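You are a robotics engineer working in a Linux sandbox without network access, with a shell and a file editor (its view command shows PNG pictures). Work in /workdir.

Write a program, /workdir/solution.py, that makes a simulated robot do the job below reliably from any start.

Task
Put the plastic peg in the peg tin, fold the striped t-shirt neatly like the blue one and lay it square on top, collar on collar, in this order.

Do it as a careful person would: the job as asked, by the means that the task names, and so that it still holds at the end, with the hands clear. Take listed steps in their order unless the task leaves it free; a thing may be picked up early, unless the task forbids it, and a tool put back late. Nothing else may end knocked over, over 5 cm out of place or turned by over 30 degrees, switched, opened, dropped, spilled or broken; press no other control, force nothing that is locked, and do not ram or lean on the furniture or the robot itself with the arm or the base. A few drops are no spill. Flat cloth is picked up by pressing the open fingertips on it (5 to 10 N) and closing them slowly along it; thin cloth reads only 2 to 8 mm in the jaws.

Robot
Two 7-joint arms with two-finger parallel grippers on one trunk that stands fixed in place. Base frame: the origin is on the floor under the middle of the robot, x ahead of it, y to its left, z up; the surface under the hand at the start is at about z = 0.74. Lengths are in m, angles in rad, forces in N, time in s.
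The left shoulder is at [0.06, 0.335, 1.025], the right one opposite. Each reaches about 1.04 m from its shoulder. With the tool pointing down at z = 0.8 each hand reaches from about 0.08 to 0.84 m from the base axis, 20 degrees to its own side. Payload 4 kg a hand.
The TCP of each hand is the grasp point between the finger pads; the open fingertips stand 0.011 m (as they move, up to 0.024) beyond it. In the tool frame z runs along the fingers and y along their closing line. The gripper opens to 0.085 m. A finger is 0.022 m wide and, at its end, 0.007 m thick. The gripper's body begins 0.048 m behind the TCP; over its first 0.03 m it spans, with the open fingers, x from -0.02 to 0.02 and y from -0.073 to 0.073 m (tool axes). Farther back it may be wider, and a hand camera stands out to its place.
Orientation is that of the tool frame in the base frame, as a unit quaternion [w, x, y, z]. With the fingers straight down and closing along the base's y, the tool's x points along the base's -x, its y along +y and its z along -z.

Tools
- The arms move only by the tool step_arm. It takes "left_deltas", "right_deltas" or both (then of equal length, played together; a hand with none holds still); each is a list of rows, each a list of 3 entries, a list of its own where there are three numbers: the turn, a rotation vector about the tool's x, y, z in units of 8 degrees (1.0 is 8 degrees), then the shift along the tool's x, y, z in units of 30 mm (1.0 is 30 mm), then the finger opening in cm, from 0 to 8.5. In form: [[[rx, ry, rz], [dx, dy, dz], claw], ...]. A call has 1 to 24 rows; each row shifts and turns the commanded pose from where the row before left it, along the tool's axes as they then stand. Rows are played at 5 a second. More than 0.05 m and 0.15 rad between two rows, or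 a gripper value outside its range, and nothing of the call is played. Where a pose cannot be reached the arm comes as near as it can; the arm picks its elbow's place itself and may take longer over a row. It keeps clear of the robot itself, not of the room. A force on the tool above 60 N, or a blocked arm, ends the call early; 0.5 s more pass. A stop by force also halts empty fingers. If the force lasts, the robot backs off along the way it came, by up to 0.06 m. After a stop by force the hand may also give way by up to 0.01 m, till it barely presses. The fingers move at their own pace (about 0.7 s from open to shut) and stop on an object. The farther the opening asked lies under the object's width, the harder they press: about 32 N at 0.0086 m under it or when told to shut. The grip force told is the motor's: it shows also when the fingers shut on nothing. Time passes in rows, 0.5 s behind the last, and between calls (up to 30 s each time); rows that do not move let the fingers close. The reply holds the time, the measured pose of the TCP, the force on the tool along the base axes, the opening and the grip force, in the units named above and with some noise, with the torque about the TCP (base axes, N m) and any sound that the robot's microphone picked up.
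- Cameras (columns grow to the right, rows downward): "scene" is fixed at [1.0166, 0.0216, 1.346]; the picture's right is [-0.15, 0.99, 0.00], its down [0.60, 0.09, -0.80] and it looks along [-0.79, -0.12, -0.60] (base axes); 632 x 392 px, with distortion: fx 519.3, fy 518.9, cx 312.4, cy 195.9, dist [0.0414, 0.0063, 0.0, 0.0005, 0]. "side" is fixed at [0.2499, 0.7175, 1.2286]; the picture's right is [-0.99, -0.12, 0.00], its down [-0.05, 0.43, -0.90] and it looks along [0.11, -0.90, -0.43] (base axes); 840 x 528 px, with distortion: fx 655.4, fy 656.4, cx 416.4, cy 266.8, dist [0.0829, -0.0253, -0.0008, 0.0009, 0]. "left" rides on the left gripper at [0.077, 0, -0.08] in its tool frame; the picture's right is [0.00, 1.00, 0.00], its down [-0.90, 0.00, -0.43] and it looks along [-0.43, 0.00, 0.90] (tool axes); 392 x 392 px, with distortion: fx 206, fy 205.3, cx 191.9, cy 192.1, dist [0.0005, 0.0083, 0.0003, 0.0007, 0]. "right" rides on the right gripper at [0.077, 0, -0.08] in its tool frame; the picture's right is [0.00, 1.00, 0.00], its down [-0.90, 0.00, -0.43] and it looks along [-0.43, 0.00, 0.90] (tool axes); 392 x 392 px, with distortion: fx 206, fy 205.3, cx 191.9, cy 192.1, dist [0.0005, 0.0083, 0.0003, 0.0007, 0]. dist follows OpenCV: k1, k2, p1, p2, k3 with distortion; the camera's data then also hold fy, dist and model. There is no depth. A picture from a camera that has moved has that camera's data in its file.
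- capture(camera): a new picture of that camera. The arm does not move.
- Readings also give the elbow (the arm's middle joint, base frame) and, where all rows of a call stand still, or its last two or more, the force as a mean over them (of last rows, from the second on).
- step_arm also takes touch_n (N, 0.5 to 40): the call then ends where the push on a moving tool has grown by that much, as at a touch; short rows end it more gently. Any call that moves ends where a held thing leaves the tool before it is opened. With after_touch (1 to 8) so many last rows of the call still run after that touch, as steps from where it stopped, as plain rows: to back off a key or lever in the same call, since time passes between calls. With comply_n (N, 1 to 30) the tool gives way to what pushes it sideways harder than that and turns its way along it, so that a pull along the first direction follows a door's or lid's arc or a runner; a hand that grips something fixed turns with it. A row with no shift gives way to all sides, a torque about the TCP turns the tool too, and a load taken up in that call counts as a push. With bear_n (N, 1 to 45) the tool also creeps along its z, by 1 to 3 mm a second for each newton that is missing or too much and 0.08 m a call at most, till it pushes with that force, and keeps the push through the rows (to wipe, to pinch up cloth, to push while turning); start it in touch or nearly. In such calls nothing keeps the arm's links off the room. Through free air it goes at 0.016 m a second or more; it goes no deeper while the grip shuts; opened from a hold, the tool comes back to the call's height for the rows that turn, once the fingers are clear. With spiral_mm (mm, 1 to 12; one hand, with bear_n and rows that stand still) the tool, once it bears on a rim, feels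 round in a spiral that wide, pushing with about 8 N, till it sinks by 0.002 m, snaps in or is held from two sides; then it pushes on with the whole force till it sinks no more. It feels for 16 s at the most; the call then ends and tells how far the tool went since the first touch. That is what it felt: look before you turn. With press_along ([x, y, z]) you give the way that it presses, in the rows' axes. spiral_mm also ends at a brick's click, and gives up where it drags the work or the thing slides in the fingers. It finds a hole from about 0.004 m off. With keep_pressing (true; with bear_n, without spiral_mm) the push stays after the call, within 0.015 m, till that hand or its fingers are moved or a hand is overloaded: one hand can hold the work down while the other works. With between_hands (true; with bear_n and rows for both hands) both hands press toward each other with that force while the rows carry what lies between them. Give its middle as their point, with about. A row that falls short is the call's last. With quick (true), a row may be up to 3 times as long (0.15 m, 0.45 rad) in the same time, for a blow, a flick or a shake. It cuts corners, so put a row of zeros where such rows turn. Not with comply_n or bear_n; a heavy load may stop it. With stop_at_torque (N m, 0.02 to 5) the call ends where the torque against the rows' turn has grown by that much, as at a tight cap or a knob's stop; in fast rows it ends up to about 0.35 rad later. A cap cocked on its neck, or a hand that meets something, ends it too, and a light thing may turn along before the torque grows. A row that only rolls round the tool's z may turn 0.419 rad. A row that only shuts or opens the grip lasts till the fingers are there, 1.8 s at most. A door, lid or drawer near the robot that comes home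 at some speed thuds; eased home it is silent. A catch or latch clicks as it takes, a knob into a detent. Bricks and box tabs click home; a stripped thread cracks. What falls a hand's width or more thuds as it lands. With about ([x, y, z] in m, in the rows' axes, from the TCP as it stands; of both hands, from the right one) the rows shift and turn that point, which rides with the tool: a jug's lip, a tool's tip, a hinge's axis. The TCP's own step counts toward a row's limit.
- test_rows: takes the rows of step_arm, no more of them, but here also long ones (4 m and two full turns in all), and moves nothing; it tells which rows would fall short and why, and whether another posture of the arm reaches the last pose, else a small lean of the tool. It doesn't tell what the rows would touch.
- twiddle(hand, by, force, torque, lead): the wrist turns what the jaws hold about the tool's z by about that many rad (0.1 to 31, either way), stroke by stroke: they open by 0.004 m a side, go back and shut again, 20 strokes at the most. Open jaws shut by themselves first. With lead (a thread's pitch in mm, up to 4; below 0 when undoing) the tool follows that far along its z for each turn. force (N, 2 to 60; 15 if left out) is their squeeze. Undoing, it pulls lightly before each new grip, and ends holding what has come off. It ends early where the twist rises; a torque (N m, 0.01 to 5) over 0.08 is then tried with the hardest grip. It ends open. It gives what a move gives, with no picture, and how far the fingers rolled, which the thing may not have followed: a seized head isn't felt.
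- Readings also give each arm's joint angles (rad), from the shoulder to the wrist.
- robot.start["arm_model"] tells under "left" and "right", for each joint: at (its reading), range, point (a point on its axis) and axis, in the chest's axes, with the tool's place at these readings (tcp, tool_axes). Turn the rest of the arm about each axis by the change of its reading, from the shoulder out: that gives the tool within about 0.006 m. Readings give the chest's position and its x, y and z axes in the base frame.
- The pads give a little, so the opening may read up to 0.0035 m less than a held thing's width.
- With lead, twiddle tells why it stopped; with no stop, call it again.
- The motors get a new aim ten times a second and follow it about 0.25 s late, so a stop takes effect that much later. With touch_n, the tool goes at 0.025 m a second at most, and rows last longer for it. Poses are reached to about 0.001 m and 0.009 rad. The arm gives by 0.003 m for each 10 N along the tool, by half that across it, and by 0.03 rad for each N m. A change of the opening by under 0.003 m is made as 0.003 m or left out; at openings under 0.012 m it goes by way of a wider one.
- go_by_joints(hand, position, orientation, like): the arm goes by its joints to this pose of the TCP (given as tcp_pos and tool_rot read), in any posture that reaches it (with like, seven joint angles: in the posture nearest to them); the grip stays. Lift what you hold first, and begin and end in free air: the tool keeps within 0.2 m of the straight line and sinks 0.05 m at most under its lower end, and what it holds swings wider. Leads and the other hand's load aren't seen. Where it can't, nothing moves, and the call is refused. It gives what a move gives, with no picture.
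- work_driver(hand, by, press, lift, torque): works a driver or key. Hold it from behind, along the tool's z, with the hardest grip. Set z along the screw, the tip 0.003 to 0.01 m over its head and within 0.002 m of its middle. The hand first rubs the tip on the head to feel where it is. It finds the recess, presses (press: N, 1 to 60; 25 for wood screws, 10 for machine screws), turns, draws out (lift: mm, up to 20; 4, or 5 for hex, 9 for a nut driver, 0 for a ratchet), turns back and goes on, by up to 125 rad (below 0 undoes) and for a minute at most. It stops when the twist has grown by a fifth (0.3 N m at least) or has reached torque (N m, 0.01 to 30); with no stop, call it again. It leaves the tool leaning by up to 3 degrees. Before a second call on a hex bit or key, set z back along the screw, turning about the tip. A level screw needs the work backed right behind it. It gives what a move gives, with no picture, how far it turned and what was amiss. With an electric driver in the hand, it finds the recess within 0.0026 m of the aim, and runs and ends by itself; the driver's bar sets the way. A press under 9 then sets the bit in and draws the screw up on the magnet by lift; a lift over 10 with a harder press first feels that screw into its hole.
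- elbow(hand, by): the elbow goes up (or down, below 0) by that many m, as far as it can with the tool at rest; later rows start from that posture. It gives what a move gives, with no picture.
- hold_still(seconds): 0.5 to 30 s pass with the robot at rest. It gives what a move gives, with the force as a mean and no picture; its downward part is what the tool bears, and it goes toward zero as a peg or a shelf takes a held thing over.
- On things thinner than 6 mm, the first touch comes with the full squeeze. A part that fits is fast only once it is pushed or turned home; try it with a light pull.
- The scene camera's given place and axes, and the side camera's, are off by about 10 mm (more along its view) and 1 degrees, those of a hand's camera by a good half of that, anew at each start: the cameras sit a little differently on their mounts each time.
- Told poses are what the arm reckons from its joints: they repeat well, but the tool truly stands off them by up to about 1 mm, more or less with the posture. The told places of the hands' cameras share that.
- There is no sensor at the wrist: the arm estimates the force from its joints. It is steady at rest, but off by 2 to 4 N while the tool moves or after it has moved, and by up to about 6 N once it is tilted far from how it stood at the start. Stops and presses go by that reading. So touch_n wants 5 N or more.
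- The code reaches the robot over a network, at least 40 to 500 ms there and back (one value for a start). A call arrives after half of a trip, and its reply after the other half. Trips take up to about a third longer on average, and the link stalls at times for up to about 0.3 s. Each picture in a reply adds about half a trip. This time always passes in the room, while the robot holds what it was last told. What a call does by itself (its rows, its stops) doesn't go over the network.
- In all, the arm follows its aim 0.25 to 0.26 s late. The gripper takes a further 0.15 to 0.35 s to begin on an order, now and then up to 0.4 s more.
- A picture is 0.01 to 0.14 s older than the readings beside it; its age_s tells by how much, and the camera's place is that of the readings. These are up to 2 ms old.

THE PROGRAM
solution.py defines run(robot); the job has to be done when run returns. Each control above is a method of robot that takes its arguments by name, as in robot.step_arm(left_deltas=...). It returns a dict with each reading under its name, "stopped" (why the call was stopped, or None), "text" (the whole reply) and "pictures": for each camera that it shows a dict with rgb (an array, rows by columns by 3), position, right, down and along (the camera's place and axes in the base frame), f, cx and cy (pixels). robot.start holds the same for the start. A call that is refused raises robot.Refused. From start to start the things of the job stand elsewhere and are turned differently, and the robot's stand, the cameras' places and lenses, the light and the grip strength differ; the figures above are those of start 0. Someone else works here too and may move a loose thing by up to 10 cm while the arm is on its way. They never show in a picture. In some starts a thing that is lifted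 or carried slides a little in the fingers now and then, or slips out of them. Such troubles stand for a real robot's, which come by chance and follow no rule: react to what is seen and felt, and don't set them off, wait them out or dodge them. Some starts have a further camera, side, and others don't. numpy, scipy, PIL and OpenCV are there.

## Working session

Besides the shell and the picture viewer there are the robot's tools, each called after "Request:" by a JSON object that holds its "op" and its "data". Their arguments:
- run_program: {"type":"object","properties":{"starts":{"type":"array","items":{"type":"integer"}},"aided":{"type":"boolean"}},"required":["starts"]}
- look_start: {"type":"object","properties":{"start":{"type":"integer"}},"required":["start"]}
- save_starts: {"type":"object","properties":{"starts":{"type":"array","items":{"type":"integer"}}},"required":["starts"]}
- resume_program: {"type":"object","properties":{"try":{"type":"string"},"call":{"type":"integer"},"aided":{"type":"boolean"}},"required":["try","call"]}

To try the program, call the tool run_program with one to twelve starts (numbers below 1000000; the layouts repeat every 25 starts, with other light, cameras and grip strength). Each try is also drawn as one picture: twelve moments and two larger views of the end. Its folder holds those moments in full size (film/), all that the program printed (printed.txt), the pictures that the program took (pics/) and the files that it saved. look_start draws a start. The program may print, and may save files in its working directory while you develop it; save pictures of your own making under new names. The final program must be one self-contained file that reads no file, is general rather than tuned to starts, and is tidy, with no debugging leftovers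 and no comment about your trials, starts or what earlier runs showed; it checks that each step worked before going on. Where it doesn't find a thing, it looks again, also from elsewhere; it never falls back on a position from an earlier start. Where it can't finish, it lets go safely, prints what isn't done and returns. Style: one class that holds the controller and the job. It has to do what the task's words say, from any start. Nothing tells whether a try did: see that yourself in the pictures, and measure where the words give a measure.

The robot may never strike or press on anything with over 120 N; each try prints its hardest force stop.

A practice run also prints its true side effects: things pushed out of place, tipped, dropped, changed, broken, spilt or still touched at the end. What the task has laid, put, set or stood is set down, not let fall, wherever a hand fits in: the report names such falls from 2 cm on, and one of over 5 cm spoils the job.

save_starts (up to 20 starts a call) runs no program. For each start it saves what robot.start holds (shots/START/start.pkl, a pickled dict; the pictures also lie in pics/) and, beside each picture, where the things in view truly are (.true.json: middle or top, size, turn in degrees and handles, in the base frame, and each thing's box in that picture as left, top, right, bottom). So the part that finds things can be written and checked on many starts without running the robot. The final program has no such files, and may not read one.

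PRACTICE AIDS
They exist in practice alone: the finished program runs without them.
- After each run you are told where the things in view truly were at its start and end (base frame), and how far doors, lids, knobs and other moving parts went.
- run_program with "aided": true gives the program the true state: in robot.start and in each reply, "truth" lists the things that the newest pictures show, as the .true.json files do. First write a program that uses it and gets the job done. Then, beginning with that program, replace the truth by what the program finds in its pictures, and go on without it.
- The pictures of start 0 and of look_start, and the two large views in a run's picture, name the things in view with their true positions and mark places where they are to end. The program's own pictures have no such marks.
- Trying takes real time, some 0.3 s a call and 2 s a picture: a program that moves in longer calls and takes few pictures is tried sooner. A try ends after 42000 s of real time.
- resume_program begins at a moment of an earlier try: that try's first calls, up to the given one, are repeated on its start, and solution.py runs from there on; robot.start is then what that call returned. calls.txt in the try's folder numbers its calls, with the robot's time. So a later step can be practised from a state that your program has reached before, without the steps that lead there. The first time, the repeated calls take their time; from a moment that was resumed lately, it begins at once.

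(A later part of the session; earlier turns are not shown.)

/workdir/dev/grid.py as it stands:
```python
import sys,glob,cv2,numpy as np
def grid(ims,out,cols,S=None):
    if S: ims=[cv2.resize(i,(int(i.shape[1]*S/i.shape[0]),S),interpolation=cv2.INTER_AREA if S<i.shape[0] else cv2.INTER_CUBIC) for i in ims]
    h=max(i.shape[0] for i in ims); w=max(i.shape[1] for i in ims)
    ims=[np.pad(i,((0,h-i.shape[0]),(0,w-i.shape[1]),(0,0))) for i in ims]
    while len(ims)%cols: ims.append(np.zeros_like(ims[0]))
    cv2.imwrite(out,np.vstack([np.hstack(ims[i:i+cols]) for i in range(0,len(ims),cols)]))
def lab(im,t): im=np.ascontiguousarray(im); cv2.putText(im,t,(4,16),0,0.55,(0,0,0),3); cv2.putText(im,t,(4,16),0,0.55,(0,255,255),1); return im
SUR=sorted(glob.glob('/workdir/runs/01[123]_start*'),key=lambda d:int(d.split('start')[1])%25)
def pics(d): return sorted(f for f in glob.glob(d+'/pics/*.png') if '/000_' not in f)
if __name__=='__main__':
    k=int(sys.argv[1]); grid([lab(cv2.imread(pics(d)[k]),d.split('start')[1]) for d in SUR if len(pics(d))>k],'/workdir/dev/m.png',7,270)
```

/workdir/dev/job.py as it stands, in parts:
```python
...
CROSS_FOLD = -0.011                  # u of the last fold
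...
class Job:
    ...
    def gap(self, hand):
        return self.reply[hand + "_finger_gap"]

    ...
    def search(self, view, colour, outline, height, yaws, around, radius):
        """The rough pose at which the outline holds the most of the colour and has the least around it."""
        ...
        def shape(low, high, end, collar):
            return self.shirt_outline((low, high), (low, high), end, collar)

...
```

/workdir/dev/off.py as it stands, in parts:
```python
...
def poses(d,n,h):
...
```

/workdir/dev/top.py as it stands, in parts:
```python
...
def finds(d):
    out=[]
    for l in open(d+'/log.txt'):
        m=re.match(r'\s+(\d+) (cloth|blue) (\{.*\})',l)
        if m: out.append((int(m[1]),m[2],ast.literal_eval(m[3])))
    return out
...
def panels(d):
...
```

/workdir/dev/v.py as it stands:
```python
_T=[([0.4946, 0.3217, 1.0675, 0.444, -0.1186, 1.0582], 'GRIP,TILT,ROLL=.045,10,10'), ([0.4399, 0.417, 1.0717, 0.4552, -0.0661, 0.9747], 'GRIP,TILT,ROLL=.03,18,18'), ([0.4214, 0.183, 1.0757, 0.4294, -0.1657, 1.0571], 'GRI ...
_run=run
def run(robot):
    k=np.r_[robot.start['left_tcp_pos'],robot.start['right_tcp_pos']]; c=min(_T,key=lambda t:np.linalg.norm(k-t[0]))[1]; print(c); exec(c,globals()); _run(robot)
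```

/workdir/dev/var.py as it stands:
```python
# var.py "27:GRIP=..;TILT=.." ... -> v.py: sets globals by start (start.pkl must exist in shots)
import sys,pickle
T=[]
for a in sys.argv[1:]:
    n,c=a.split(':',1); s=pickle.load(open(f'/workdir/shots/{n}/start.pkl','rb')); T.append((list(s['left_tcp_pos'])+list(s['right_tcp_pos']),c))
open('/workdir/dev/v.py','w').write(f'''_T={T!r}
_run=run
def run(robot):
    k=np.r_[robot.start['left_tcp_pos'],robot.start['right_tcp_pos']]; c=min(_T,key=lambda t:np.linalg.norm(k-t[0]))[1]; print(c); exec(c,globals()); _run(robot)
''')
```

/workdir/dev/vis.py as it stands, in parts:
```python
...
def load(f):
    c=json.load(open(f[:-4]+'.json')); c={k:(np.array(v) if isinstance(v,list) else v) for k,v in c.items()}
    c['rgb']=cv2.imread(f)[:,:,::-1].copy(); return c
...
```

```bash
cd /workdir/dev; cat > summ.py <<'E'
import sys,re,json,numpy as np
from top import finds
for d in sys.argv[1:]:
    L=open(d+'/log.txt').read().splitlines(); F=finds(d); g=lambda l:'/'.join(re.findall(r'gap([\d.]+)',l))
    print('==',d.split('start')[1],open(d+'/printed.txt').read().strip().replace('\n',' | ')[:300])
    print('  gaps',' '.join((l.split()[2].split('/')[-1][:3]+':'+g(l)) for l in L if re.search(r'gap\d\.',l) and re.search(r'tuck|fold_onto',l)))
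    for n,c,r in F:
        if r['sizes']: print('  ',n,np.round(np.array(r['sizes'])*1000).astype(int).tolist(),'seen',r['seen'],'rag',r['ragged'],end=';')
    print(); print('  push',[re.search(r'F\[.*?\]',l)[0] for l in L if '/slide' in l][2::4],[l[-150:] for l in L if 'stopped' in l])
E
python3 summ.py ../runs/021_start{27,28,38,16,19,22}; cat > pk.py <<'E'
# packet views only
from top import *
ims=[]
for d in sys.argv[1:]:
    P=panels(d); F=[f for f in finds(d) if f[2]['sizes']]; k=[i for i,f in enumerate(F) if len(f[2]['sizes'])==4 and f[2]['sizes'][2]>-.1]
    ims.append(P[k[0]] if k else P[-1])
grid(ims,'m.png',min(6,len(ims)))
E
python3 pk.py ../runs/021_start{27,28,38,16,19,22}
```

```text
== 27 GRIP,TILT,ROLL=.045,10,10 | packet [-14.  -3.] -2.4 [239. 202.] 2
  gaps pin:2.9/3.2 tuc:2.9/3.2 tuc:2.9/3.2 pin:3.2/4.5 tuc:3.2/3.8 tuc:3.2/3.8 pin:8.3/6.1 fol:4.8/6.1 fol:4.8/5.8 fol:4.8/5.8
   49 [84, 80] seen 0.898 rag 0.003;   61 [82, 84, -212, -8] seen 0.923 rag 0.004;   84 [79, 101, -8, -8] seen 0.993 rag 0.002;   90 [79, 101, -7, -8] seen 0.985 rag 0.002;
  push ['F[0.7, 0.2, 1.1]', 'F[-0.7, 1.0, 2.0]'] []
== 28 GRIP,TILT,ROLL=.03,18,18 | packet [-21.  -3.] -6.2 [235. 194.] 3
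  gaps pin:2.9/6.8 tuc:2.9/2.9 tuc:2.9/2.9 pin:2.9/3.2 tuc:2.9/3.2 tuc:2.9/3.2 pin:8.5/5.6 fol:5.2/4.9 fol:5.2/4.9 fol:5.2/4.3
   45 [86, 77] seen 0.952 rag 0.006;   57 [81, 84, -202, -3] seen 0.975 rag 0.011;   80 [78, 97, -4, -8] seen 0.989 rag 0.003;   86 [78, 97, -4, -8] seen 1.0 rag 0.003;
  push ['F[0.7, 1.0, -0.9]', 'F[-0.5, 1.5, -0.5]'] []
== 38 GRIP,TILT,ROLL=.038,13,13 | packet [-8. -3.] -0.5 [240. 206.] 2
  gaps pin:2.8/7.2 tuc:2.8/3.6 tuc:2.8/3.6 pin:3.2/7.2 tuc:3.2/3.6 tuc:3.2/3.6 pin:6.8/6.8 fol:6.4/6.4 fol:6.0/6.0 fol:6.0/6.0
   45 [78, 79] seen 0.954 rag 0.006;   57 [79, 86, -212, -6] seen 1.0 rag 0.004;   80 [78, 103, -9, -14] seen 1.0 rag 0.002;   86 [79, 103, -9, -13] seen 1.0 rag 0.002;
  push ['F[3.1, -2.9, -1.2]', 'F[0.6, -2.5, -1.4]'] []
== 16 GRIP,TILT,ROLL=.066,0,25 | packet [-14.  -3.] 0.4 [238. 209.] 6
  gaps pin:3.2/3.6 tuc:3.2/3.6 tuc:3.2/3.6 pin:3.2/7.9 tuc:3.2/4.0 tuc:3.2/4.0 pin:6.5/6.7 fol:6.0/6.5 fol:6.0/6.5 fol:6.0/6.5
   47 [76, 83] seen 0.974 rag 0.005;   59 [85, 83, -207, -11] seen 1.0 rag 0.008;   82 [80, 104, -7, -7] seen 1.0 rag 0.006;   88 [79, 105, -7, -6] seen 1.0 rag 0.004;
  push ['F[-1.3, -0.1, -0.7]', 'F[-2.0, 0.6, -0.2]'] []
== 19 GRIP,TILT,ROLL=.045,10,28 | packet [-11.   3.] 1.9 [240. 184.] 2
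  gaps pin:3.6/5.7 tuc:3.6/3.6 tuc:3.6/3.6 pin:5.7/5.7 tuc:3.1/5.2 tuc:3.1/5.2 pin:7.5/7.5 fol:6.8/6.8 fol:6.8/6.8 fol:6.8/6.8
   45 [73, 80] seen 0.952 rag 0.011;   57 [80, 79, -211, -1] seen 1.0 rag 0.006;   80 [77, 92, -9, 1] seen 1.0 rag 0.002;   86 [78, 92, -9, 1] seen 1.0 rag 0.002;
  push ['F[1.0, -1.8, 1.9]', 'F[0.4, -0.3, -1.5]'] []
== 22 GRIP,TILT,ROLL=.022,22,22 | packet [-15.  -7.] -4.1 [239. 201.] 2
  gaps pin:3.6/4.3 tuc:3.6/4.3 tuc:3.6/4.3 pin:2.9/4.3 tuc:2.9/4.3 tuc:2.9/4.3 pin:8.3/7.9 fol:4.7/4.7 fol:4.7/4.7 fol:4.7/4.7
   45 [82, 77] seen 0.954 rag 0.004;   57 [81, 83, -213, -5] seen 1.0 rag 0.004;   80 [77, 100, -8, -10] seen 0.985 rag 0.002;   86 [76, 100, -8, -10] seen 0.982 rag 0.003;
  push ['F[-0.1, 0.7, -0.3]', 'F[2.0, 1.9, -0.3]'] []
```

View /workdir/dev/m.png

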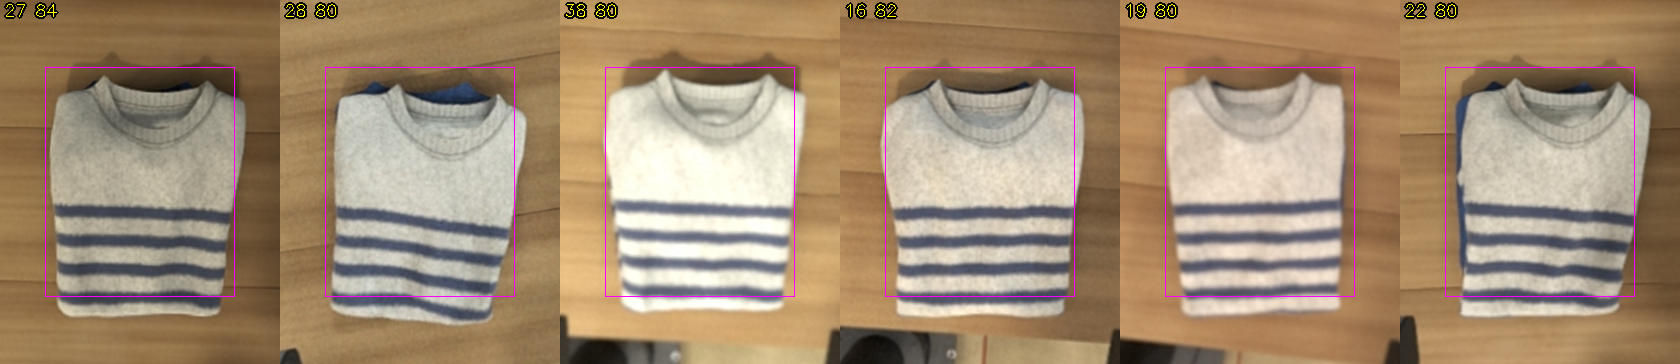

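```bash
cd /workdir/dev
python3 - <<'E'
import json
P=json.load(open('../runs/021_start19/poses.json')); t=list(P.values())[-1]['truth']
for x in t:
    if 'shirt' in str(x.get('name',x)): print(x)
for s in (27,28,38,16,19,22):
    P=json.load(open(f'../runs/021_start{s}/poses.json')); t=list(P.values())[-1]['truth']
    print(s,[(x.get('size'),x.get('turn_deg')) for x in t if 'striped' in str(x)])
E
```

```text
{'name': 'striped t-shirt', 'centre': [0.553, -0.574, 0.799], 'corners': [[0.49, -0.689, 0.8], [0.698, -0.607, 0.795], [0.628, -0.45, 0.792], [0.432, -0.546, 0.803]], 'top_z': 0.822, 'own_corners': [[0.614, -0.547, 0.803], [0.617, -0.569, 0.803], [0.597, -0.54, 0.809], [0.588, -0.502, 0.808]], 'lies_open': 0.27, 'neck': [0.663, -0.527, 0.783]}
{'name': 'folded blue t-shirt', 'centre': [0.578, -0.571, 0.771], 'size': [0.189, 0.229, 0.021], 'yaw': -69.0, 'tilt': 0, 'foot_top_z': [0.761, 0.782]}
{'name': 'folded red t-shirt', 'centre': [0.576, -0.573, 0.75], 'size': [0.189, 0.229, 0.021], 'yaw': -69.0, 'tilt': 0, 'foot_top_z': [0.738, 0.762]}
27 [(None, None)]
28 [(None, None)]
38 [(None, None)]
16 [(None, None)]
19 [(None, None)]
22 [(None, None)]
```

```bash
cd /workdir/dev; cat >> summ.py <<'E'
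    P=list(json.load(open(d+'/poses.json')).values()); t=P[-1]['truth']
    if t:
        T={x['name']:x for x in t}; s=T.get('striped t-shirt'); b=T.get('folded blue t-shirt')
        if s and b:
            a=np.radians(b['yaw']+90); R=np.array([[np.cos(a),-np.sin(a)],[np.sin(a),np.cos(a)]]); loc=lambda p:((np.array(p)[...,:2]-b['centre'][:2])@R*1000).round().astype(int).tolist()
            print('  TRUE corners',sorted(loc(s['corners']),key=lambda p:(p[0]>0,p[1]>0)),'neck',loc(s['neck']),'mid',loc(s['centre']),'hem',loc(s['own_corners'][:2]),'top',round((s['top_z']-.782)*1000))
E
python3 summ.py ../runs/021_start{27,28,38,16,19,22} ../runs/019_start* | grep -E '==|TRUE' | cut -c1-170
```

```text
== 27 GRIP,TILT,ROLL=.045,10,10 | packet [-14.  -3.] -2.4 [239. 202.] 2
  TRUE corners [[-125, -80], [-130, 71], [86, -104], [85, 87]] neck [94, -12] mid [-26, 2] hem [[45, 28], [62, -46]] top 41
== 28 GRIP,TILT,ROLL=.03,18,18 | packet [-21.  -3.] -6.2 [235. 194.] 3
  TRUE corners [[-131, -73], [-118, 86], [74, -103], [83, 82]] neck [82, -23] mid [-28, 3] hem [[64, 54], [65, -32]] top 42
== 38 GRIP,TILT,ROLL=.038,13,13 | packet [-8. -3.] -0.5 [240. 206.] 2
  TRUE corners [[-120, -82], [-123, 74], [90, -104], [88, 93]] neck [99, -13] mid [-19, 3] hem [[55, 43], [61, -24]] top 35
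== 16 GRIP,TILT,ROLL=.066,0,25 | packet [-14.  -3.] 0.4 [238. 209.] 6
  TRUE corners [[-128, -87], [-131, 80], [91, -97], [76, 98]] neck [91, -7] mid [-26, 0] hem [[38, 23], [44, -33]] top 39
== 19 GRIP,TILT,ROLL=.045,10,28 | packet [-11.   3.] 1.9 [240. 184.] 2
  TRUE corners [[-124, -79], [-127, 76], [99, -77], [90, 95]] neck [95, 11] mid [-24, 6] hem [[42, 10], [37, -12]] top 40
== 22 GRIP,TILT,ROLL=.022,22,22 | packet [-15.  -7.] -4.1 [239. 201.] 2
  TRUE corners [[-124, -81], [-129, 75], [80, -113], [87, 72]] neck [92, -26] mid [-25, -5] hem [[43, 21], [70, -42]] top 45
== 100 packet [-35.  -4.] -3.3 [209. 214.] 3 | FAILED RuntimeError('a move was stopped: stopped in row 4 (right hand): the held thing left the tool; the commanded pose is
  TRUE corners [[-151, -88], [-151, 82], [36, -111], [53, 85]] neck [59, -9] mid [-51, -2] hem [[39, 38], [35, -41]] top 39
== 106 packet [-29.   0.] 0.1 [217. 208.] 3
  TRUE corners [[-142, -83], [-148, 74], [60, -98], [52, 98]] neck [65, -1] mid [-50, 1] hem [[13, 44], [18, -46]] top 36
== 111 packet [-28.   5.] 0.7 [217. 215.] 3 | FAILED RuntimeError('a move was stopped: stopped in row 4 (right hand): the held thing left the tool; the commanded pose is 
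  TRUE corners [[-141, -81], [-144, 85], [70, -84], [54, 105]] neck [68, 7] mid [-48, 7] hem [[34, 70], [38, -46]] top 36
== 114 packet [-36.  -4.] -1.8 [218. 221.] 4
  TRUE corners [[-150, -83], [-151, 77], [48, -105], [49, 98]] neck [57, 1] mid [-48, -5] hem [[37, 41], [44, -58]] top 32
== 120 packet [-34.   0.] -2.2 [208. 219.] 4
  TRUE corners [[-148, -77], [-140, 83], [40, -106], [46, 99]] neck [54, -9] mid [-50, 0] hem [[37, 25], [45, -74]] top 40
```

```bash
cd /workdir/dev; ls ../runs/021_start19/film; python3 - <<'E'
from off import *
from grid import *
ims=[]
for s in (27,28,38,16,19,22):
    d=f'../runs/021_start{s}'; f=sorted(glob.glob(d+'/film/*.png'))[-1]; im=cv2.imread(f); c=load(d+'/pics/000_scene.png')
    t=list(json.load(open(d+'/poses.json')).values())[-1]['truth']; p=np.array([x for x in t if 'striped' in x['name']][0]['centre'])-c['position']
    q=np.array([c['right'],c['down'],c['along']])@p; k=im.shape[1]/c['rgb'].shape[1]; u,v=(c['f']*q[:2]/q[2]+(c['cx'],c['cy']))*k; r=c['f']*k*.19/q[2]
    M=np.array([[r/200,0,u-r],[0,r/200,v-r*.65]]); ims.append(lab(cv2.warpAffine(im,M,(400,260),flags=cv2.INTER_CUBIC|cv2.WARP_INVERSE_MAP),str(s)))
grid(ims,'m.png',3)
E
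```

```text
00_0s.png
01_17s.png
02_36s.png
03_51s.png
04_62s.png
05_75s.png
06_87s.png
07_101s.png
08_116s.png
09_131s.png
10_146s.png
11_161s.png
```

View /workdir/dev/m.png

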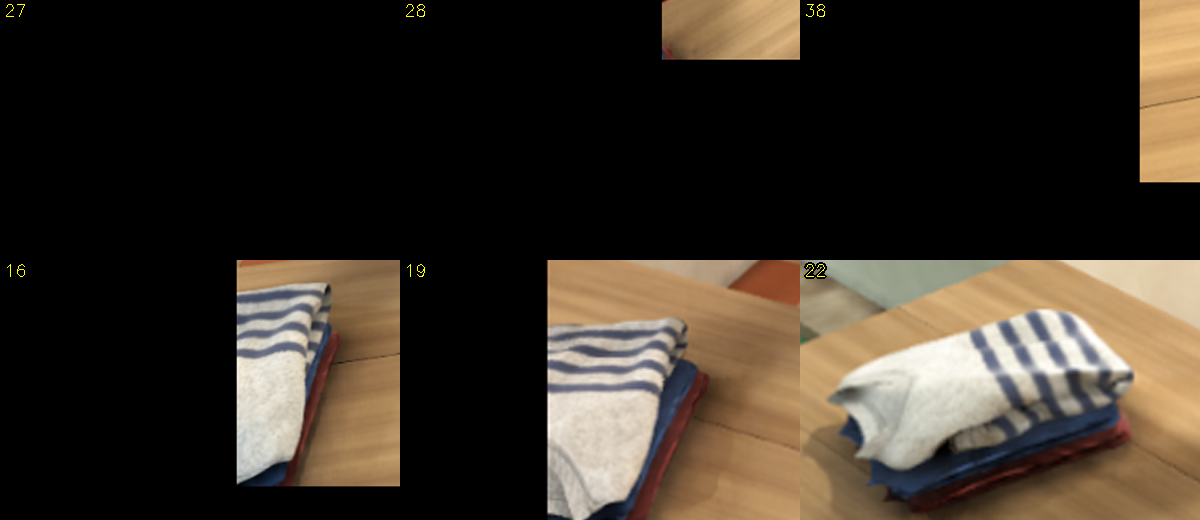

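```bash
cd /workdir/dev; wc -l job.py; cat job.py
```

```text
720 job.py
"""Puts the peg in its tin, folds the striped t-shirt and lays it on the pile of folded ones.

The shirt stays face up: both hands pinch it on a fold line, lift it and lay it down so that the
flap goes underneath. Only the right hand reaches the pile, so that hand slides the pile up to the
shirt, the last fold is laid straight onto it, and the pile is slid back to its place.

Lengths are in m, angles in degrees, finger openings in cm. A pose on the table is (x, y, yaw); in
it, u runs ahead (towards a collar) and v to the left.
"""
import cv2
import numpy as np
from scipy.optimize import least_squares
from scipy.spatial import cKDTree
from scipy.spatial.transform import Rotation, Slerp

SIDES = {"left": 1, "right": -1}
SHOULDERS = {hand: np.array([0.06, 0.335 * side, 1.025]) for hand, side in SIDES.items()}
DOWN = np.diag([-1.0, 1.0, -1.0])
TIP = 0.024                          # from the TCP to the shut fingertips
WRIST = 0.3335                       # from the wrist's centre to the shut fingertips
NEAREST, FARTHEST = 0.27, 0.715      # the wrist's range from the shoulder
CAMERA = np.array([0.077, 0, -0.104])  # from the shut fingertips, in the tool's axes
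POSTURE = [-0.9, 0.27, -1.05, 1.9, 0.35, 0.77, -0.25]  # joint angles of a parked arm, elbow outward
OPEN = 8.5
TABLE = 0.74

# Left halves of outlines, from the near end to the neck: of the spread shirt and of a folded one.
BODY = np.array([(-0.220, 0.166), (0.043, 0.166), (0.027, 0.205), (0.121, 0.261), (0.189, 0.140)])
COLLAR = np.array([(0.222, 0.064), (0.231, 0.053), (0.220, 0.038), (0.214, 0.0)])
FOLDED = np.array([(-0.107, 0.074), (-0.085, 0.083), (0.0, 0.088), (0.082, 0.088), (0.098, 0.060),
                   (0.106, 0.049), (0.098, 0.028), (0.094, 0.0)])
HEM, TOP = BODY[0, 0], COLLAR[1, 0]
HALF_WIDTH, HALF_LENGTH = 0.0945, 0.1145  # of a folded shirt
PILE_HEIGHT = 0.042
PEG = (0.08, 0.018, 0.016)
TIN = (0.13, 0.11, 0.04)

SIDE_PINCHES = {"left": (0.173, 0.083), "right": (-0.193, 0.086)}  # (u, v) on a side's fold line
CROSS_FOLD = -0.011                  # u of the last fold
GRIP, TILT, ROLL = 0.04, 14, 14

# Places to look at, in turn, till a thing is found.
PEG_VIEWS = [(0.48, 0.16), (0.38, 0.0), (0.36, 0.32), (0.62, 0.2)]
SHIRT_VIEWS = [(0.55, -0.16), (0.45, -0.32), (0.6, 0.02)]
PILE_VIEWS = [(0.52, -0.56), (0.42, -0.7), (0.6, -0.36)]


class Job:
    """The controller of the two arms, their eyes, and the job that they do."""

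    def __init__(self, robot):
        self.robot = robot
        self.reply = robot.start
        self.claw = dict.fromkeys(SIDES, OPEN)
        self.mount = {hand: np.zeros(6) for hand in SIDES}

    # ---- geometry ----

    @staticmethod
    def heading(yaw):
        return np.array([np.cos(np.radians(yaw)), np.sin(np.radians(yaw))])

    @staticmethod
    def nearest_angle(angle, reference, period=360):
        return reference + (angle - reference + period / 2) % period - period / 2

    def place(self, pose, points):
        """Where points (u, v) of a pose lie on the table."""
        c, s = self.heading(pose[2])
        return np.asarray(points) @ [[c, s], [-s, c]] + pose[:2]

    def local(self, pose, points):
        """Points of the table as (u, v) of a pose."""
        c, s = self.heading(pose[2])
        return (np.asarray(points) - pose[:2]) @ [[c, -s], [s, c]]

    @staticmethod
    def rectangle(size):
        return np.array([(-1, 1), (1, 1), (1, -1), (-1, -1)]) * size[:2] / 2

    @staticmethod
    def shirt_outline(left=None, right=None, bottom=HEM, collar=0.0):
        """Clockwise outline; a folded side is given by its distances at the bottom and the shoulder."""
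        halves = []
        for side, fold in ((1, left), (-1, right)):
            flank = BODY
            if fold is not None:
                shoulder = np.interp(fold[1] - side * collar, [COLLAR[0, 1], BODY[-1, 1]],
                                     [COLLAR[0, 0], BODY[-1, 0]])
                flank = [(bottom, fold[0]), (shoulder, fold[1])]
            halves.append(np.vstack([flank, COLLAR + (0, side * collar)]) * (1, side))
        return np.vstack([halves[0], halves[1][-2::-1]])

    # ---- arms ----

    @staticmethod
    def tool_axes(yaw, lean):
        """Fingers down and turned by yaw, then the tips swung out by the level vector lean."""
        swing = Rotation.from_rotvec(np.radians([lean[1], -lean[0], 0]))
        return (swing * Rotation.from_euler("z", yaw, degrees=True)).as_matrix() @ DOWN

    @staticmethod
    def aim(point, height, yaw, lean=(0, 0), claw=OPEN):
        """A waypoint of the shut fingertips, this high over the table."""
        return np.array([point[0], point[1], TABLE + height, yaw, lean[0], lean[1], claw], float)

    @staticmethod
    def shifted(waypoint, by=(0, 0), up=0.0, claw=None):
        moved = waypoint + [by[0], by[1], up, 0, 0, 0, 0]
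        if claw is not None:
            moved[6] = claw
        return moved

    @staticmethod
    def bearing(hand, point):
        x, y = np.asarray(point)[:2] - SHOULDERS[hand][:2]
        return np.degrees(np.arctan2(y, x))

    @staticmethod
    def fingertips(claw):
        """How far the fingertips stand beyond the TCP at an opening."""
        return TIP - 0.013 * (claw / OPEN) ** 2.5

    def dip(self, yaw, lean, claw):
        """How far the fingers' lowest corner lies under a waypoint."""
        corners = [(x, side * (claw / 200 + 0.007), self.fingertips(claw) - TIP)
                   for x in (-0.011, 0.011) for side in (-1, 1)]
        return -np.min(corners @ self.tool_axes(yaw, lean)[2])

    def pose(self, hand):
        axes = Rotation.from_quat(np.roll(self.reply[hand + "_tool_rot"], -1)).as_matrix()
        return self.reply[hand + "_tcp_pos"] + TIP * axes[:, 2], axes

    def here(self, hand):
        tip, axes = self.pose(hand)
        lean = axes[:2, 2] / max(np.linalg.norm(axes[:2, 2]), 1e-9)
        lean *= np.degrees(np.arccos(np.clip(-axes[2, 2], -1, 1)))
        turn = self.tool_axes(0, lean).T @ axes
        yaw = np.degrees(np.arctan2(turn[0, 1], turn[0, 0]))
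        yaw = self.nearest_angle(yaw, 180 + self.bearing(hand, tip))
        return self.aim(tip, tip[2] - TABLE, yaw, lean, self.claw[hand])

    def gap(self, hand):
        return self.reply[hand + "_finger_gap"]

    def reachable_lean(self, hand, waypoint, along=None):
        """The waypoint's lean, changed along a heading by the least that brings the wrist in range."""
        along = self.bearing(hand, waypoint) if along is None else along
        extra = np.arange(-45, 70, 0.1)
        leans = waypoint[4:6] + extra[:, None] * self.heading(along)
        size = np.radians(np.linalg.norm(leans, axis=1, keepdims=True))
        fingers = np.hstack([np.radians(leans) * np.sinc(size / np.pi), -np.cos(size)])
        span = np.linalg.norm(waypoint[:3] - WRIST * fingers - SHOULDERS[hand], axis=1)
        miss = np.maximum(0, np.maximum(NEAREST - span, span - FARTHEST))
        return leans[np.argmin(np.abs(extra) + 1e6 * miss)]

    def trace(self, routes, pace):
        """Row by row (tip, axes, claw) of each hand; the hands pass their waypoints together."""
        parts = 6
        tips, turns, claws, costs = {}, {}, {}, []
        for hand, route in routes.items():
            route = [self.here(hand), *route]
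            dense = [a + (b - a) * k / parts for a, b in zip(route, route[1:]) for k in range(1, parts + 1)]
            tip, axes = self.pose(hand)
            tips[hand] = np.array([tip] + [w[:3] for w in dense])
            turns[hand] = Rotation.from_matrix(
                [axes] + [self.tool_axes(w[3], self.reachable_lean(hand, w)) for w in dense])
            claws[hand] = np.repeat([w[6] for w in route[1:]], parts)
            costs.append(np.linalg.norm(np.diff(tips[hand], axis=0), axis=1) / pace)
            costs.append((turns[hand][:-1].inv() * turns[hand][1:]).magnitude() / 0.14)
        clock = np.r_[0, np.cumsum(np.maximum(np.max(costs, axis=0), 1 / parts))]
        times = np.linspace(0, clock[-1], int(np.ceil(clock[-1] - 1e-6)) + 1)[1:]
        return {hand: list(zip(np.column_stack([np.interp(times, clock, x) for x in tips[hand].T]),
                               Slerp(clock, turns[hand])(times).as_matrix(),
                               claws[hand][np.searchsorted(clock, times - 1e-6) - 1]))
                for hand in routes}

    def rows(self, hand, path):
        tip, axes = self.pose(hand)
        rows = []
        for next_tip, next_axes, claw in path:
            turn = Rotation.from_matrix(axes.T @ next_axes).as_rotvec() / np.radians(8)
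            shift = axes.T @ (next_tip - tip - TIP * (next_axes - axes)[:, 2]) / 0.03
            rows.append([turn.round(4).tolist(), shift.round(4).tolist(), float(claw)])
            tip, axes = next_tip, next_axes
        return rows

    def move(self, routes, pace=0.044, **options):
        """Takes the hands along their waypoints. Tells whether a touch (touch_n) ended the move."""
        paths = self.trace(routes, pace)
        count = len(next(iter(paths.values())))
        for call in np.array_split(np.arange(count), -(-count // 24)):
            parts = {hand: path[call[0]:call[-1] + 1] for hand, path in paths.items()}
            deltas = {hand + "_deltas": self.rows(hand, part) for hand, part in parts.items()}
            self.reply = self.robot.step_arm(**deltas, **options)
            self.claw.update({hand: part[-1][2] for hand, part in parts.items()})
            if self.reply["stopped"]:
                if "touch_n" in options:
                    return True
                raise RuntimeError(f"a move was stopped: {self.reply['stopped']}")
            for hand, part in parts.items():
                if "bear_n" not in options and np.linalg.norm(self.pose(hand)[0] - part[-1][0]) > 0.015:
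                    raise RuntimeError(f"the {hand} arm fell short")
        return False

    def set_claw(self, hand, claw):
        self.move({hand: [self.shifted(self.here(hand), claw=claw)] * 2})

    def unwind_wrists(self):
        """Rolls both tools to the middle of the last joint's range and parks them."""
        deltas = {}
        for hand in SIDES:
            model = self.robot.start["arm_model"][hand]
            sense = np.sign(np.dot(model["axis"][6], model["tool_axes"][2]))
            roll = -sense * np.degrees(self.reply[hand + "_joint angles"][6]) / 8
            deltas[hand + "_deltas"] = [[[0, 0, float(roll / 8)], [0, 0, 0], OPEN]] * 8
        self.reply = self.robot.step_arm(**deltas)
        self.move({hand: [self.parked(hand)] for hand in SIDES})

    def spread_elbows(self):
        """Swings both elbows outward, so that one forearm can pass the other hand."""
        for hand in SIDES:
            try:
                self.reply = self.robot.go_by_joints(hand=hand, position=list(self.reply[hand + "_tcp_pos"]),
                                                     orientation=list(self.reply[hand + "_tool_rot"]), like=POSTURE)
            except self.robot.Refused:
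                self.reply = self.robot.elbow(hand=hand, by=0.3)

    def parked(self, hand):
        return self.aim((0.50, 0.32) if hand == "left" else (0.50, -0.42), 0.24, 180, (20, 0))

    def rise(self, hand):
        """A waypoint straight above the hand, clear of what lies on the table."""
        now = self.here(hand)
        return self.shifted(now, up=max(0, TABLE + 0.12 - now[2]))

    def viewpoint(self, hand, target, distance, yaw=180):
        """A waypoint from which the hand's camera sees the target, from as straight above as it can."""
        slant = 14
        sight = np.array([-np.sin(np.radians(slant)), 0, np.cos(np.radians(slant))])
        for extra in range(60):
            lean = slant * self.heading(yaw - 180) + extra * self.heading(self.bearing(hand, target))
            axes = self.tool_axes(yaw, lean)
            tip = [target[0], target[1], TABLE] - axes @ (distance * sight + CAMERA)
            if np.linalg.norm(tip - WRIST * axes[:, 2] - SHOULDERS[hand]) < FARTHEST - 0.025:
                break
        return self.aim(tip, tip[2] - TABLE, yaw, lean)

    def look(self, hand, target, distance, yaw=180):
        """Looks at a place with one hand's camera while the other hand keeps out of the way."""
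        other = "left" if hand == "right" else "right"
        self.move({hand: [self.rise(hand), self.viewpoint(hand, target, distance, yaw)],
                   other: [self.shifted(self.rise(other), (0, 0.03 * SIDES[other])), self.parked(other)]})
        return self.see(hand)

    # ---- eyes ----

    def see(self, hand):
        """A picture of the hand's camera, undistorted, enlarged and sorted by colour."""
        picture = self.robot.capture(camera=hand)["pictures"][hand]
        lens = np.array([[picture["f"], 0, picture["cx"]],
                         [0, picture.get("fy", picture["f"]), picture["cy"]], [0, 0, 1]])
        view = {"hand": hand, "lens": np.diag([2, 2, 1]) @ lens, "eye": np.array(picture["position"]),
                "axes": np.column_stack([picture["right"], picture["down"], picture["along"]])}
        rgb = cv2.GaussianBlur(np.asarray(picture["rgb"], np.float32), (0, 0), 0.7)
        maps = cv2.initUndistortRectifyMap(lens, np.array(picture.get("dist", np.zeros(5)), float), None,
                                           view["lens"], (2 * rgb.shape[1], 2 * rgb.shape[0]), cv2.CV_32FC1)
        rgb = cv2.remap(rgb, *maps, cv2.INTER_LINEAR, borderMode=cv2.BORDER_REPLICATE)
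        view["masks"] = self.sort_colours(rgb, self.clear_of_gripper(view, rgb.shape[:2]))
        return view

    def clear_of_gripper(self, view, shape):
        tip, axes = self.pose(view["hand"])
        half, end = self.gap(view["hand"]) / 2, self.fingertips(100 * self.gap(view["hand"]))
        finger = np.array([(0.012, half, end), (0.012, half + 0.01, end), (-0.012, half, end),
                           (0.022, half + 0.035, -0.033), (-0.03, 0.09, -0.048), (-0.03, half, -0.048)])
        palm = np.array([(x, y, -0.048) for x in (0.022, -0.04) for y in (-0.08, 0.08)])
        hidden = np.zeros(shape, np.uint8)
        for part in (finger, finger * (1, -1, 1), palm):
            rays = (tip + (part - (0, 0, TIP)) @ axes.T - view["eye"]) @ view["axes"] @ view["lens"].T
            cv2.fillConvexPoly(hidden, cv2.convexHull((rays[:, :2] / rays[:, 2:]).astype(np.int32)), 1)
        return cv2.dilate(hidden, np.ones((41, 41), np.uint8)) == 0

    @staticmethod
    def sort_colours(rgb, clear):
        """Masks by hue relative to the table's wood, which takes out the light and the camera's cast."""
        light = np.log(rgb + 6)
        tones = np.dstack([light[..., 0] - light[..., 1], light[..., 2] - light[..., 1], light[..., 1]])
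        brown = clear & (tones[..., 0] > 0.08) & (tones[..., 0] < 0.5) & (tones[..., 1] < -0.22)
        if brown.any():
            tones -= np.median(tones[brown], axis=0)
        red, blue, bright = np.moveaxis(tones, 2, 0)
< truncated lines 295-451 >
...sfit(pairs, self.homography(view, 0.003), pose, outline)[1]) < 0.04])

        def residuals(x):
            mounts = dict(zip(SIDES, x[3:].reshape(2, 6)))
            misses = [self.misfit(edge, self.homography(view, 0.003, mounts[view["hand"]]), x[:3], outline)[1]
                      for view, edge in zip(views, edges)]
            return np.r_[0.002 * np.arcsinh(np.concatenate(misses) / 0.002),
                         x[3:] * np.tile((2, 2, 0.7, 1, 1, 1), 2)]

        fit = least_squares(residuals, np.r_[pose, np.zeros(12)], x_scale=[1, 1, 300] + [1] * 12, max_nfev=30).x
        self.mount = dict(zip(SIDES, fit[3:].reshape(2, 6)))

    # ---- the peg ----

    def stow_peg(self):
        """Gives the tin's pose once the peg is seen to lie in it."""
        places = PEG_VIEWS
        for attempts_left in range(7, -1, -1):
            tin = self.seek("left", self.find_tin, places, 0.40, "the tin")["pose"]
            places = [tin[:2], *PEG_VIEWS]
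            peg = self.seek("left", self.find_peg, places, 0.40, "the peg")["pose"]
            ends = self.local(tin, self.place(peg, [(-0.035, 0), (0.035, 0)]))
            if np.all(np.abs(ends) < np.divide(TIN[:2], 2)):
                return tin
            try:
                if attempts_left and self.pick_peg(peg, tin):
                    self.set_peg_down(tin)
            except RuntimeError as trouble:
                print(f"Peg: {trouble}; looking again.")
                self.let_go()
        raise RuntimeError("the peg would not go into the tin")

    def pick_peg(self, peg, tin):
        for _ in range(3):
            yaw = self.nearest_angle(peg[2], 180 + self.bearing("left", peg), 180)
            self.move({"left": [self.aim(peg, 0.09, yaw)]})
            close = self.find_peg(self.see("left"), peg, 0.12)
            if close is None:
                return False
            peg, before = close["pose"], peg
            if np.linalg.norm(peg[:2] - before[:2]) < 0.02:
                break
        grasp = self.aim(peg, 0.004, self.nearest_angle(peg[2], yaw, 180), claw=4.2)
        self.move({"left": [self.shifted(grasp, up=0.046)] * 2})
        hindered = self.move({"left": [grasp]}, pace=0.01, touch_n=12)
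        if not hindered:
            self.set_claw("left", 1.0)
            if 0.0115 < self.gap("left") < 0.017:
                return True
            hindered = self.gap("left") >= 0.017  # the tin's wall is in the grip too
            self.set_claw("left", grasp[6])
        if hindered:
            self.draw_peg_clear(grasp, tin)
        return False

    def draw_peg_clear(self, grasp, tin):
        """Draws the peg away from the tin's wall under the shut fingertips."""
        away = self.heading(grasp[3] + 90)
        away *= np.sign(np.dot(away, grasp[:2] - tin[:2]))
        top = self.shifted(grasp, 0.003 * away, up=PEG[2], claw=0)
        self.move({"left": [self.shifted(grasp, up=0.06)] + [self.shifted(top, up=0.04)] * 4})
        self.move({"left": [top]}, pace=0.01, touch_n=8)
        now = self.here("left")
        self.move({"left": [now] * 4 + [self.shifted(now, 0.03 * away)]}, pace=0.008, bear_n=7)

    def set_peg_down(self, tin):
        """Carries the peg high enough to clear the rim even if it tilts, and sets it on the tin's floor."""
        carry, rest = TIN[2] + 0.05, 0.0095
        for _ in range(3):
            now, ahead = self.here("left"), self.bearing("left", tin)
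            yaw = self.nearest_angle(tin[2], ahead + np.clip(now[3] - ahead, 135, 225), 180)
            self.move({"left": [self.aim(now, carry, now[3], claw=1.0), self.aim(tin, carry, yaw, claw=1.0)]},
                      pace=0.035)
            close = self.find_tin(self.see("left"), tin, 0.12)
            if close is None or close["seen"] < 0.45:
                raise RuntimeError("the tin is not to be seen under the hand")
            if np.linalg.norm(close["pose"][:2] - tin[:2]) > 0.012:
                tin = close["pose"]
                continue
            self.move({"left": [self.aim(tin, rest, yaw, claw=1.0)]}, pace=0.01, touch_n=8)
            if self.here("left")[2] < TABLE + rest + 0.015:
                self.set_claw("left", 3.2)
                return
        raise RuntimeError("the peg met something above the tin's floor")

    # ---- the shirt ----

    def pinch(self, spots, drift, thinnest):
        """Presses the open fingertips on the cloth and closes them slowly, one of them staying put."""
        self.move({hand: [self.rise(hand), self.shifted(spot, up=0.07), spot] for hand, spot in spots.items()})
        hands = list(spots)
        for force in (7, 9, 10):
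            self.move({hand: [self.here(hand)] * 3 for hand in hands}, bear_n=force)
            opening = spots[hands[0]][6]
            claws = [*np.arange(opening - 0.4, 0.69, -0.4), 0, 0]
            self.move({hand: [self.shifted(self.here(hand), drift * (opening - claw) / 200, claw=claw)
                              for claw in claws] for hand in hands}, bear_n=force)
            hands = [hand for hand in hands if self.gap(hand) < thinnest]
            if not hands or force == 10:
                break
            self.move({hand: [self.shifted(spots[hand], up=0.006)] * 4 + [spots[hand]] for hand in hands})
        if any(self.gap(hand) < 0.0012 for hand in spots):
            raise RuntimeError("the fingers took no cloth")

    def release(self, outward, height):
        """Opens a little and strokes the pinched ridge over, outward, before the hands rise."""
        strokes = [(0.005, 0, 2.0)] + [(0.008, 0, 2.6)] * 3 + [(0.018, 0, 2.6), (0.028, 0, 2.6), (0.038, 0, 2.6),
                                                               (0.045, 0.02, 2.6), (0.05, 0.05, 2.6)]
        routes = {}
        for hand in SIDES:
            now = self.here(hand)
            level = height + max(0, self.dip(now[3], now[4:6], 2.6) - 0.004)
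            routes[hand] = [self.aim(now[:2] + outward * way, level + up, now[3], now[4:6], claw)
                            for way, up, claw in strokes]
        self.move(routes)

    def fold_spot(self, hand, point, yaw, claw):
        """A pinch with both fingertips level. The lean ahead keeps the camera high and the wrists apart."""
        least = 28 if hand == "left" else np.interp(point[0], (0.33, 0.42), (0, 15))
        for turn in (0, -10, -20, -30):
            spot = self.aim(point, 0, yaw + turn + 180, least * self.heading(yaw + turn), claw)
            farther = self.shifted(spot, (0, -0.015))
            spot[4:6] = self.reachable_lean(hand, farther, along=yaw + turn)
            if np.linalg.norm(spot[4:6]) < 38:
                break
        return self.shifted(spot, up=0.004 + self.dip(spot[3], spot[4:6], claw))

    def tuck(self, shirt, side, drag):
        """Folds one side of the shirt under, and draws the shirt that way by drag."""
        opening, height = 3.5, 0.165
        outward = side * self.heading(shirt[2] + 90)
        spots = {hand: self.fold_spot(hand, self.place(shirt, (u, side * v)), shirt[2], opening)
                 for hand, (u, v) in SIDE_PINCHES.items()}
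        self.pinch(spots, -outward, 0.0026)
        run = height + (0.035 if drag > 0.04 else 0)

        def routes(*stations):
            return {hand: [self.aim(spot[:2] + outward * (way - opening / 200), up, spot[3], spot[4:6], 0)
                           for way, up in stations] for hand, spot in spots.items()}

        self.move(routes(((drag - run) / 4, height / 4), *[(drag - run, height)] * 2), pace=0.035)
        self.move(routes((drag - 0.1 * run, 0.1 * height + 0.003), (drag, 0.012)), pace=0.028)
        self.release(outward, 0.010)

    def fold_sides(self, tin):
        """Folds both sides under; the first fold also draws the shirt left, into both hands' reach."""
        shirt = self.seek("right", self.find_spread, SHIRT_VIEWS, 0.48, "the spread shirt")["pose"]
        limit = min(self.place(tin, self.rectangle(TIN))[:, 1].min() - 0.03, 0.07)
        drag = np.clip(limit - self.place(shirt, (0, HALF_WIDTH))[1], 0, 0.19)
        self.tuck(shirt, 1, drag)
        places = [self.place(shirt, (0, drag)), *SHIRT_VIEWS]
        shirt = self.seek("right", self.find_tucked, places, 0.44, "the shirt with one side folded")["pose"]
        self.tuck(shirt, -1, 0)
        return self.seek("right", self.find_strip, [shirt[:2], *SHIRT_VIEWS], 0.44, "the shirt with its sides folded")

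    def fold_onto(self, strip, pile):
        """Lifts the shirt by its cross fold and lays it on the pile, hem half underneath."""
        opening, hang, run = 4.0, 0.235, 0.28
        shirt, end = strip["pose"], -0.112

        def routes(pose, *stations, claw=0):
            return {hand: [self.aim(self.place(pose, (u, side * GRIP)), up, pose[2] + 180 + 90 * side,
                                    self.place((0, 0, pose[2]), (lean, -side * tilt)), claw)
                           for u, up, lean, tilt in stations] for hand, side in SIDES.items()}

        spots = routes(shirt, (CROSS_FOLD, 0.008 + 0.011 * np.sin(np.radians(TILT)), 0, TILT), claw=opening)
        self.pinch({hand: route[0] for hand, route in spots.items()}, self.heading(shirt[2]), 0.0054)
        clear = PILE_HEIGHT + hang + 0.008
        self.move(routes(shirt, (CROSS_FOLD + 0.06, 0.05, 0, ROLL), (CROSS_FOLD + 0.2, hang, 25, ROLL),
                         (CROSS_FOLD + 0.2, clear, 30, ROLL)), pace=0.04)
        self.move(routes(pile, *[(end + run, clear, 35, ROLL)] * 4), pace=0.028)
        self.move(routes(pile, (end + run - 0.008, PILE_HEIGHT + hang, 35, ROLL),
                         (end + run / 2, PILE_HEIGHT + hang / 2, 30, ROLL),
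                         (end + 0.024, PILE_HEIGHT + 0.032, 25, TILT), (end, PILE_HEIGHT + 0.02, 25, TILT)), pace=0.03)
        self.release(-self.heading(pile[2]), PILE_HEIGHT + 0.018)

    # ---- the pile ----

    def arc(self, start, side, length, slip, turn, steps):
        """Poses of the pile as it is pushed sideways, slip degrees off square, while it turns evenly."""
        yaws = start[2] + turn * (np.arange(steps) + 0.5) / steps
        strides = length / steps * self.heading(yaws + 90 * side + slip).T
        return start + np.column_stack([np.vstack([(0, 0), np.cumsum(strides, axis=0)]),
                                        np.linspace(0, turn, steps + 1)])

    def plan_slide(self, pile, goal, tolerance):
        """The side, length, slip and curvature (rad/m) of the steady push that ends nearest to the goal."""
        side = np.sign(self.local(pile, goal[:2])[1])

        def residuals(x):
            end = self.arc(pile, side, x[0], x[1], np.degrees(x[0] * x[2]), 8)[-1]
            return np.r_[(end - goal) / tolerance, x[1] / 15, x[2] / 1.0]

        return side, *least_squares(residuals, (0.2, 0, 0), bounds=((0, -17, -1.4), (0.6, 17, 1.4)),
                                    x_scale=(1, 200, 10)).x

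    def slide(self, pile, goal, tolerance, lean):
        """Pushes the pile by its lowest shirt, with the edges of the open fingers."""
        side, length, slip, curvature = self.plan_slide(pile, goal, tolerance)
        poses = self.arc(pile, side, length, slip, np.degrees(length * curvature), int(length / 0.04) + 1)
        along = side * (0.012 * curvature + HALF_WIDTH * np.tan(np.radians(slip)))
        across = HALF_WIDTH + np.dot(self.heading(lean), (0.011, -0.013))

        def beside(pose, gap=0.0, up=0.0):
            yaw, tilt = pose[2] + 90, side * lean * self.heading(pose[2] + 90)
            return self.aim(self.place(pose, (along, -side * (across + gap))),
                            up + 0.0035 + self.dip(yaw, tilt, OPEN), yaw, tilt)

        self.move({"right": [beside(pile, 0.03, 0.14), beside(pile, 0.03, 0.045)]})
        if self.move({"right": [beside(pile, 0.03)]}, pace=0.01, touch_n=12):
            return
        self.move({"right": [beside(pose) for pose in poses]}, pace=0.02)
        self.move({"right": [beside(poses[-1], 0.025), beside(poses[-1], 0.03, 0.12)]})

    def fetch_pile(self, shirt):
        """Slides the pile up to the shirt. Gives its own place and the one where it now lies."""
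        home = pile = self.seek("right", self.find_pile, PILE_VIEWS, 0.40, "the pile")["pose"]
        goal = np.array([max(0.52, shirt[0] - 0.11), self.place(shirt, (0, -HALF_WIDTH))[1] - 0.14, -3])
        for _ in range(3):
            if pile[1] > goal[1] - 0.04:
                return home, pile
            self.slide(pile, goal, (0.03, 0.003, 12), 5)
            pile = self.seek("right", self.find_pile, [goal[:2] - (0.02, 0), *PILE_VIEWS], 0.40, "the pile")["pose"]
        raise RuntimeError("the pile would not slide")

    def see_packet(self, around):
        """The folded shirt on the pile: the pose of its middle, and its length and width."""
        packet = self.seek("right", self.find_packet, [around[:2], *PILE_VIEWS], 0.40, "the folded shirt")
        bottom = packet["sizes"][2]
        middle = np.r_[self.place(packet["pose"], ((TOP + bottom) / 2, 0)), packet["pose"][2]]
        return middle, np.array([TOP - bottom, 2 * max(packet["sizes"][:2])]), packet["ragged"]

    def return_pile(self, pile, packet, home):
        """Slides the pile home; it is hidden now, so it is followed by the shirt on top."""
        offset, turn = self.local(packet, pile[:2]), pile[2] - packet[2]
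        for _ in range(3):
            self.slide(pile, home, (0.004, 0.004, 4), 16)
            packet = self.see_packet(home)[0]
            pile = np.r_[self.place(packet, offset), packet[2] + turn]
            if np.linalg.norm(pile[:2] - home[:2]) < 0.035 and abs(pile[2] - home[2]) < 20:
                return
        raise RuntimeError("the pile would not slide back to its place")

    # ---- the job ----

    def let_go(self):
        """Lowers what the hands hold till it rests, opens them and lifts them clear."""
        holding = [hand for hand in SIDES if self.claw[hand] < 2 and self.reply[hand + "_grasp_force"] > 5
                   and self.gap(hand) > 0.0012]
        if holding:
            poses = {hand: self.here(hand) for hand in holding}
            self.move({hand: [self.aim(now, 0.01, now[3], now[4:6], now[6])] for hand, now in poses.items()},
                      pace=0.01, touch_n=8)
        self.move({hand: [self.shifted(self.here(hand), claw=max(3.2, self.claw[hand]))] * 3 + [
            self.shifted(self.rise(hand), claw=max(3.2, self.claw[hand]))] for hand in SIDES})

    def work(self):
        self.unwind_wrists()
        self.spread_elbows()
        self.calibrate()
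        tin = self.stow_peg()
        strip = self.fold_sides(tin)
        home, pile = self.fetch_pile(strip["pose"])
        self.fold_onto(strip, pile)
        packet, size, ragged = self.see_packet(pile)
        print("packet", (1000 * self.local(pile, packet[:2])).round(), round(packet[2] - pile[2], 1),
              (1000 * size).round(), round(1000 * ragged))
        self.return_pile(pile, packet, home)


def run(robot):
    Job(robot).work()
```

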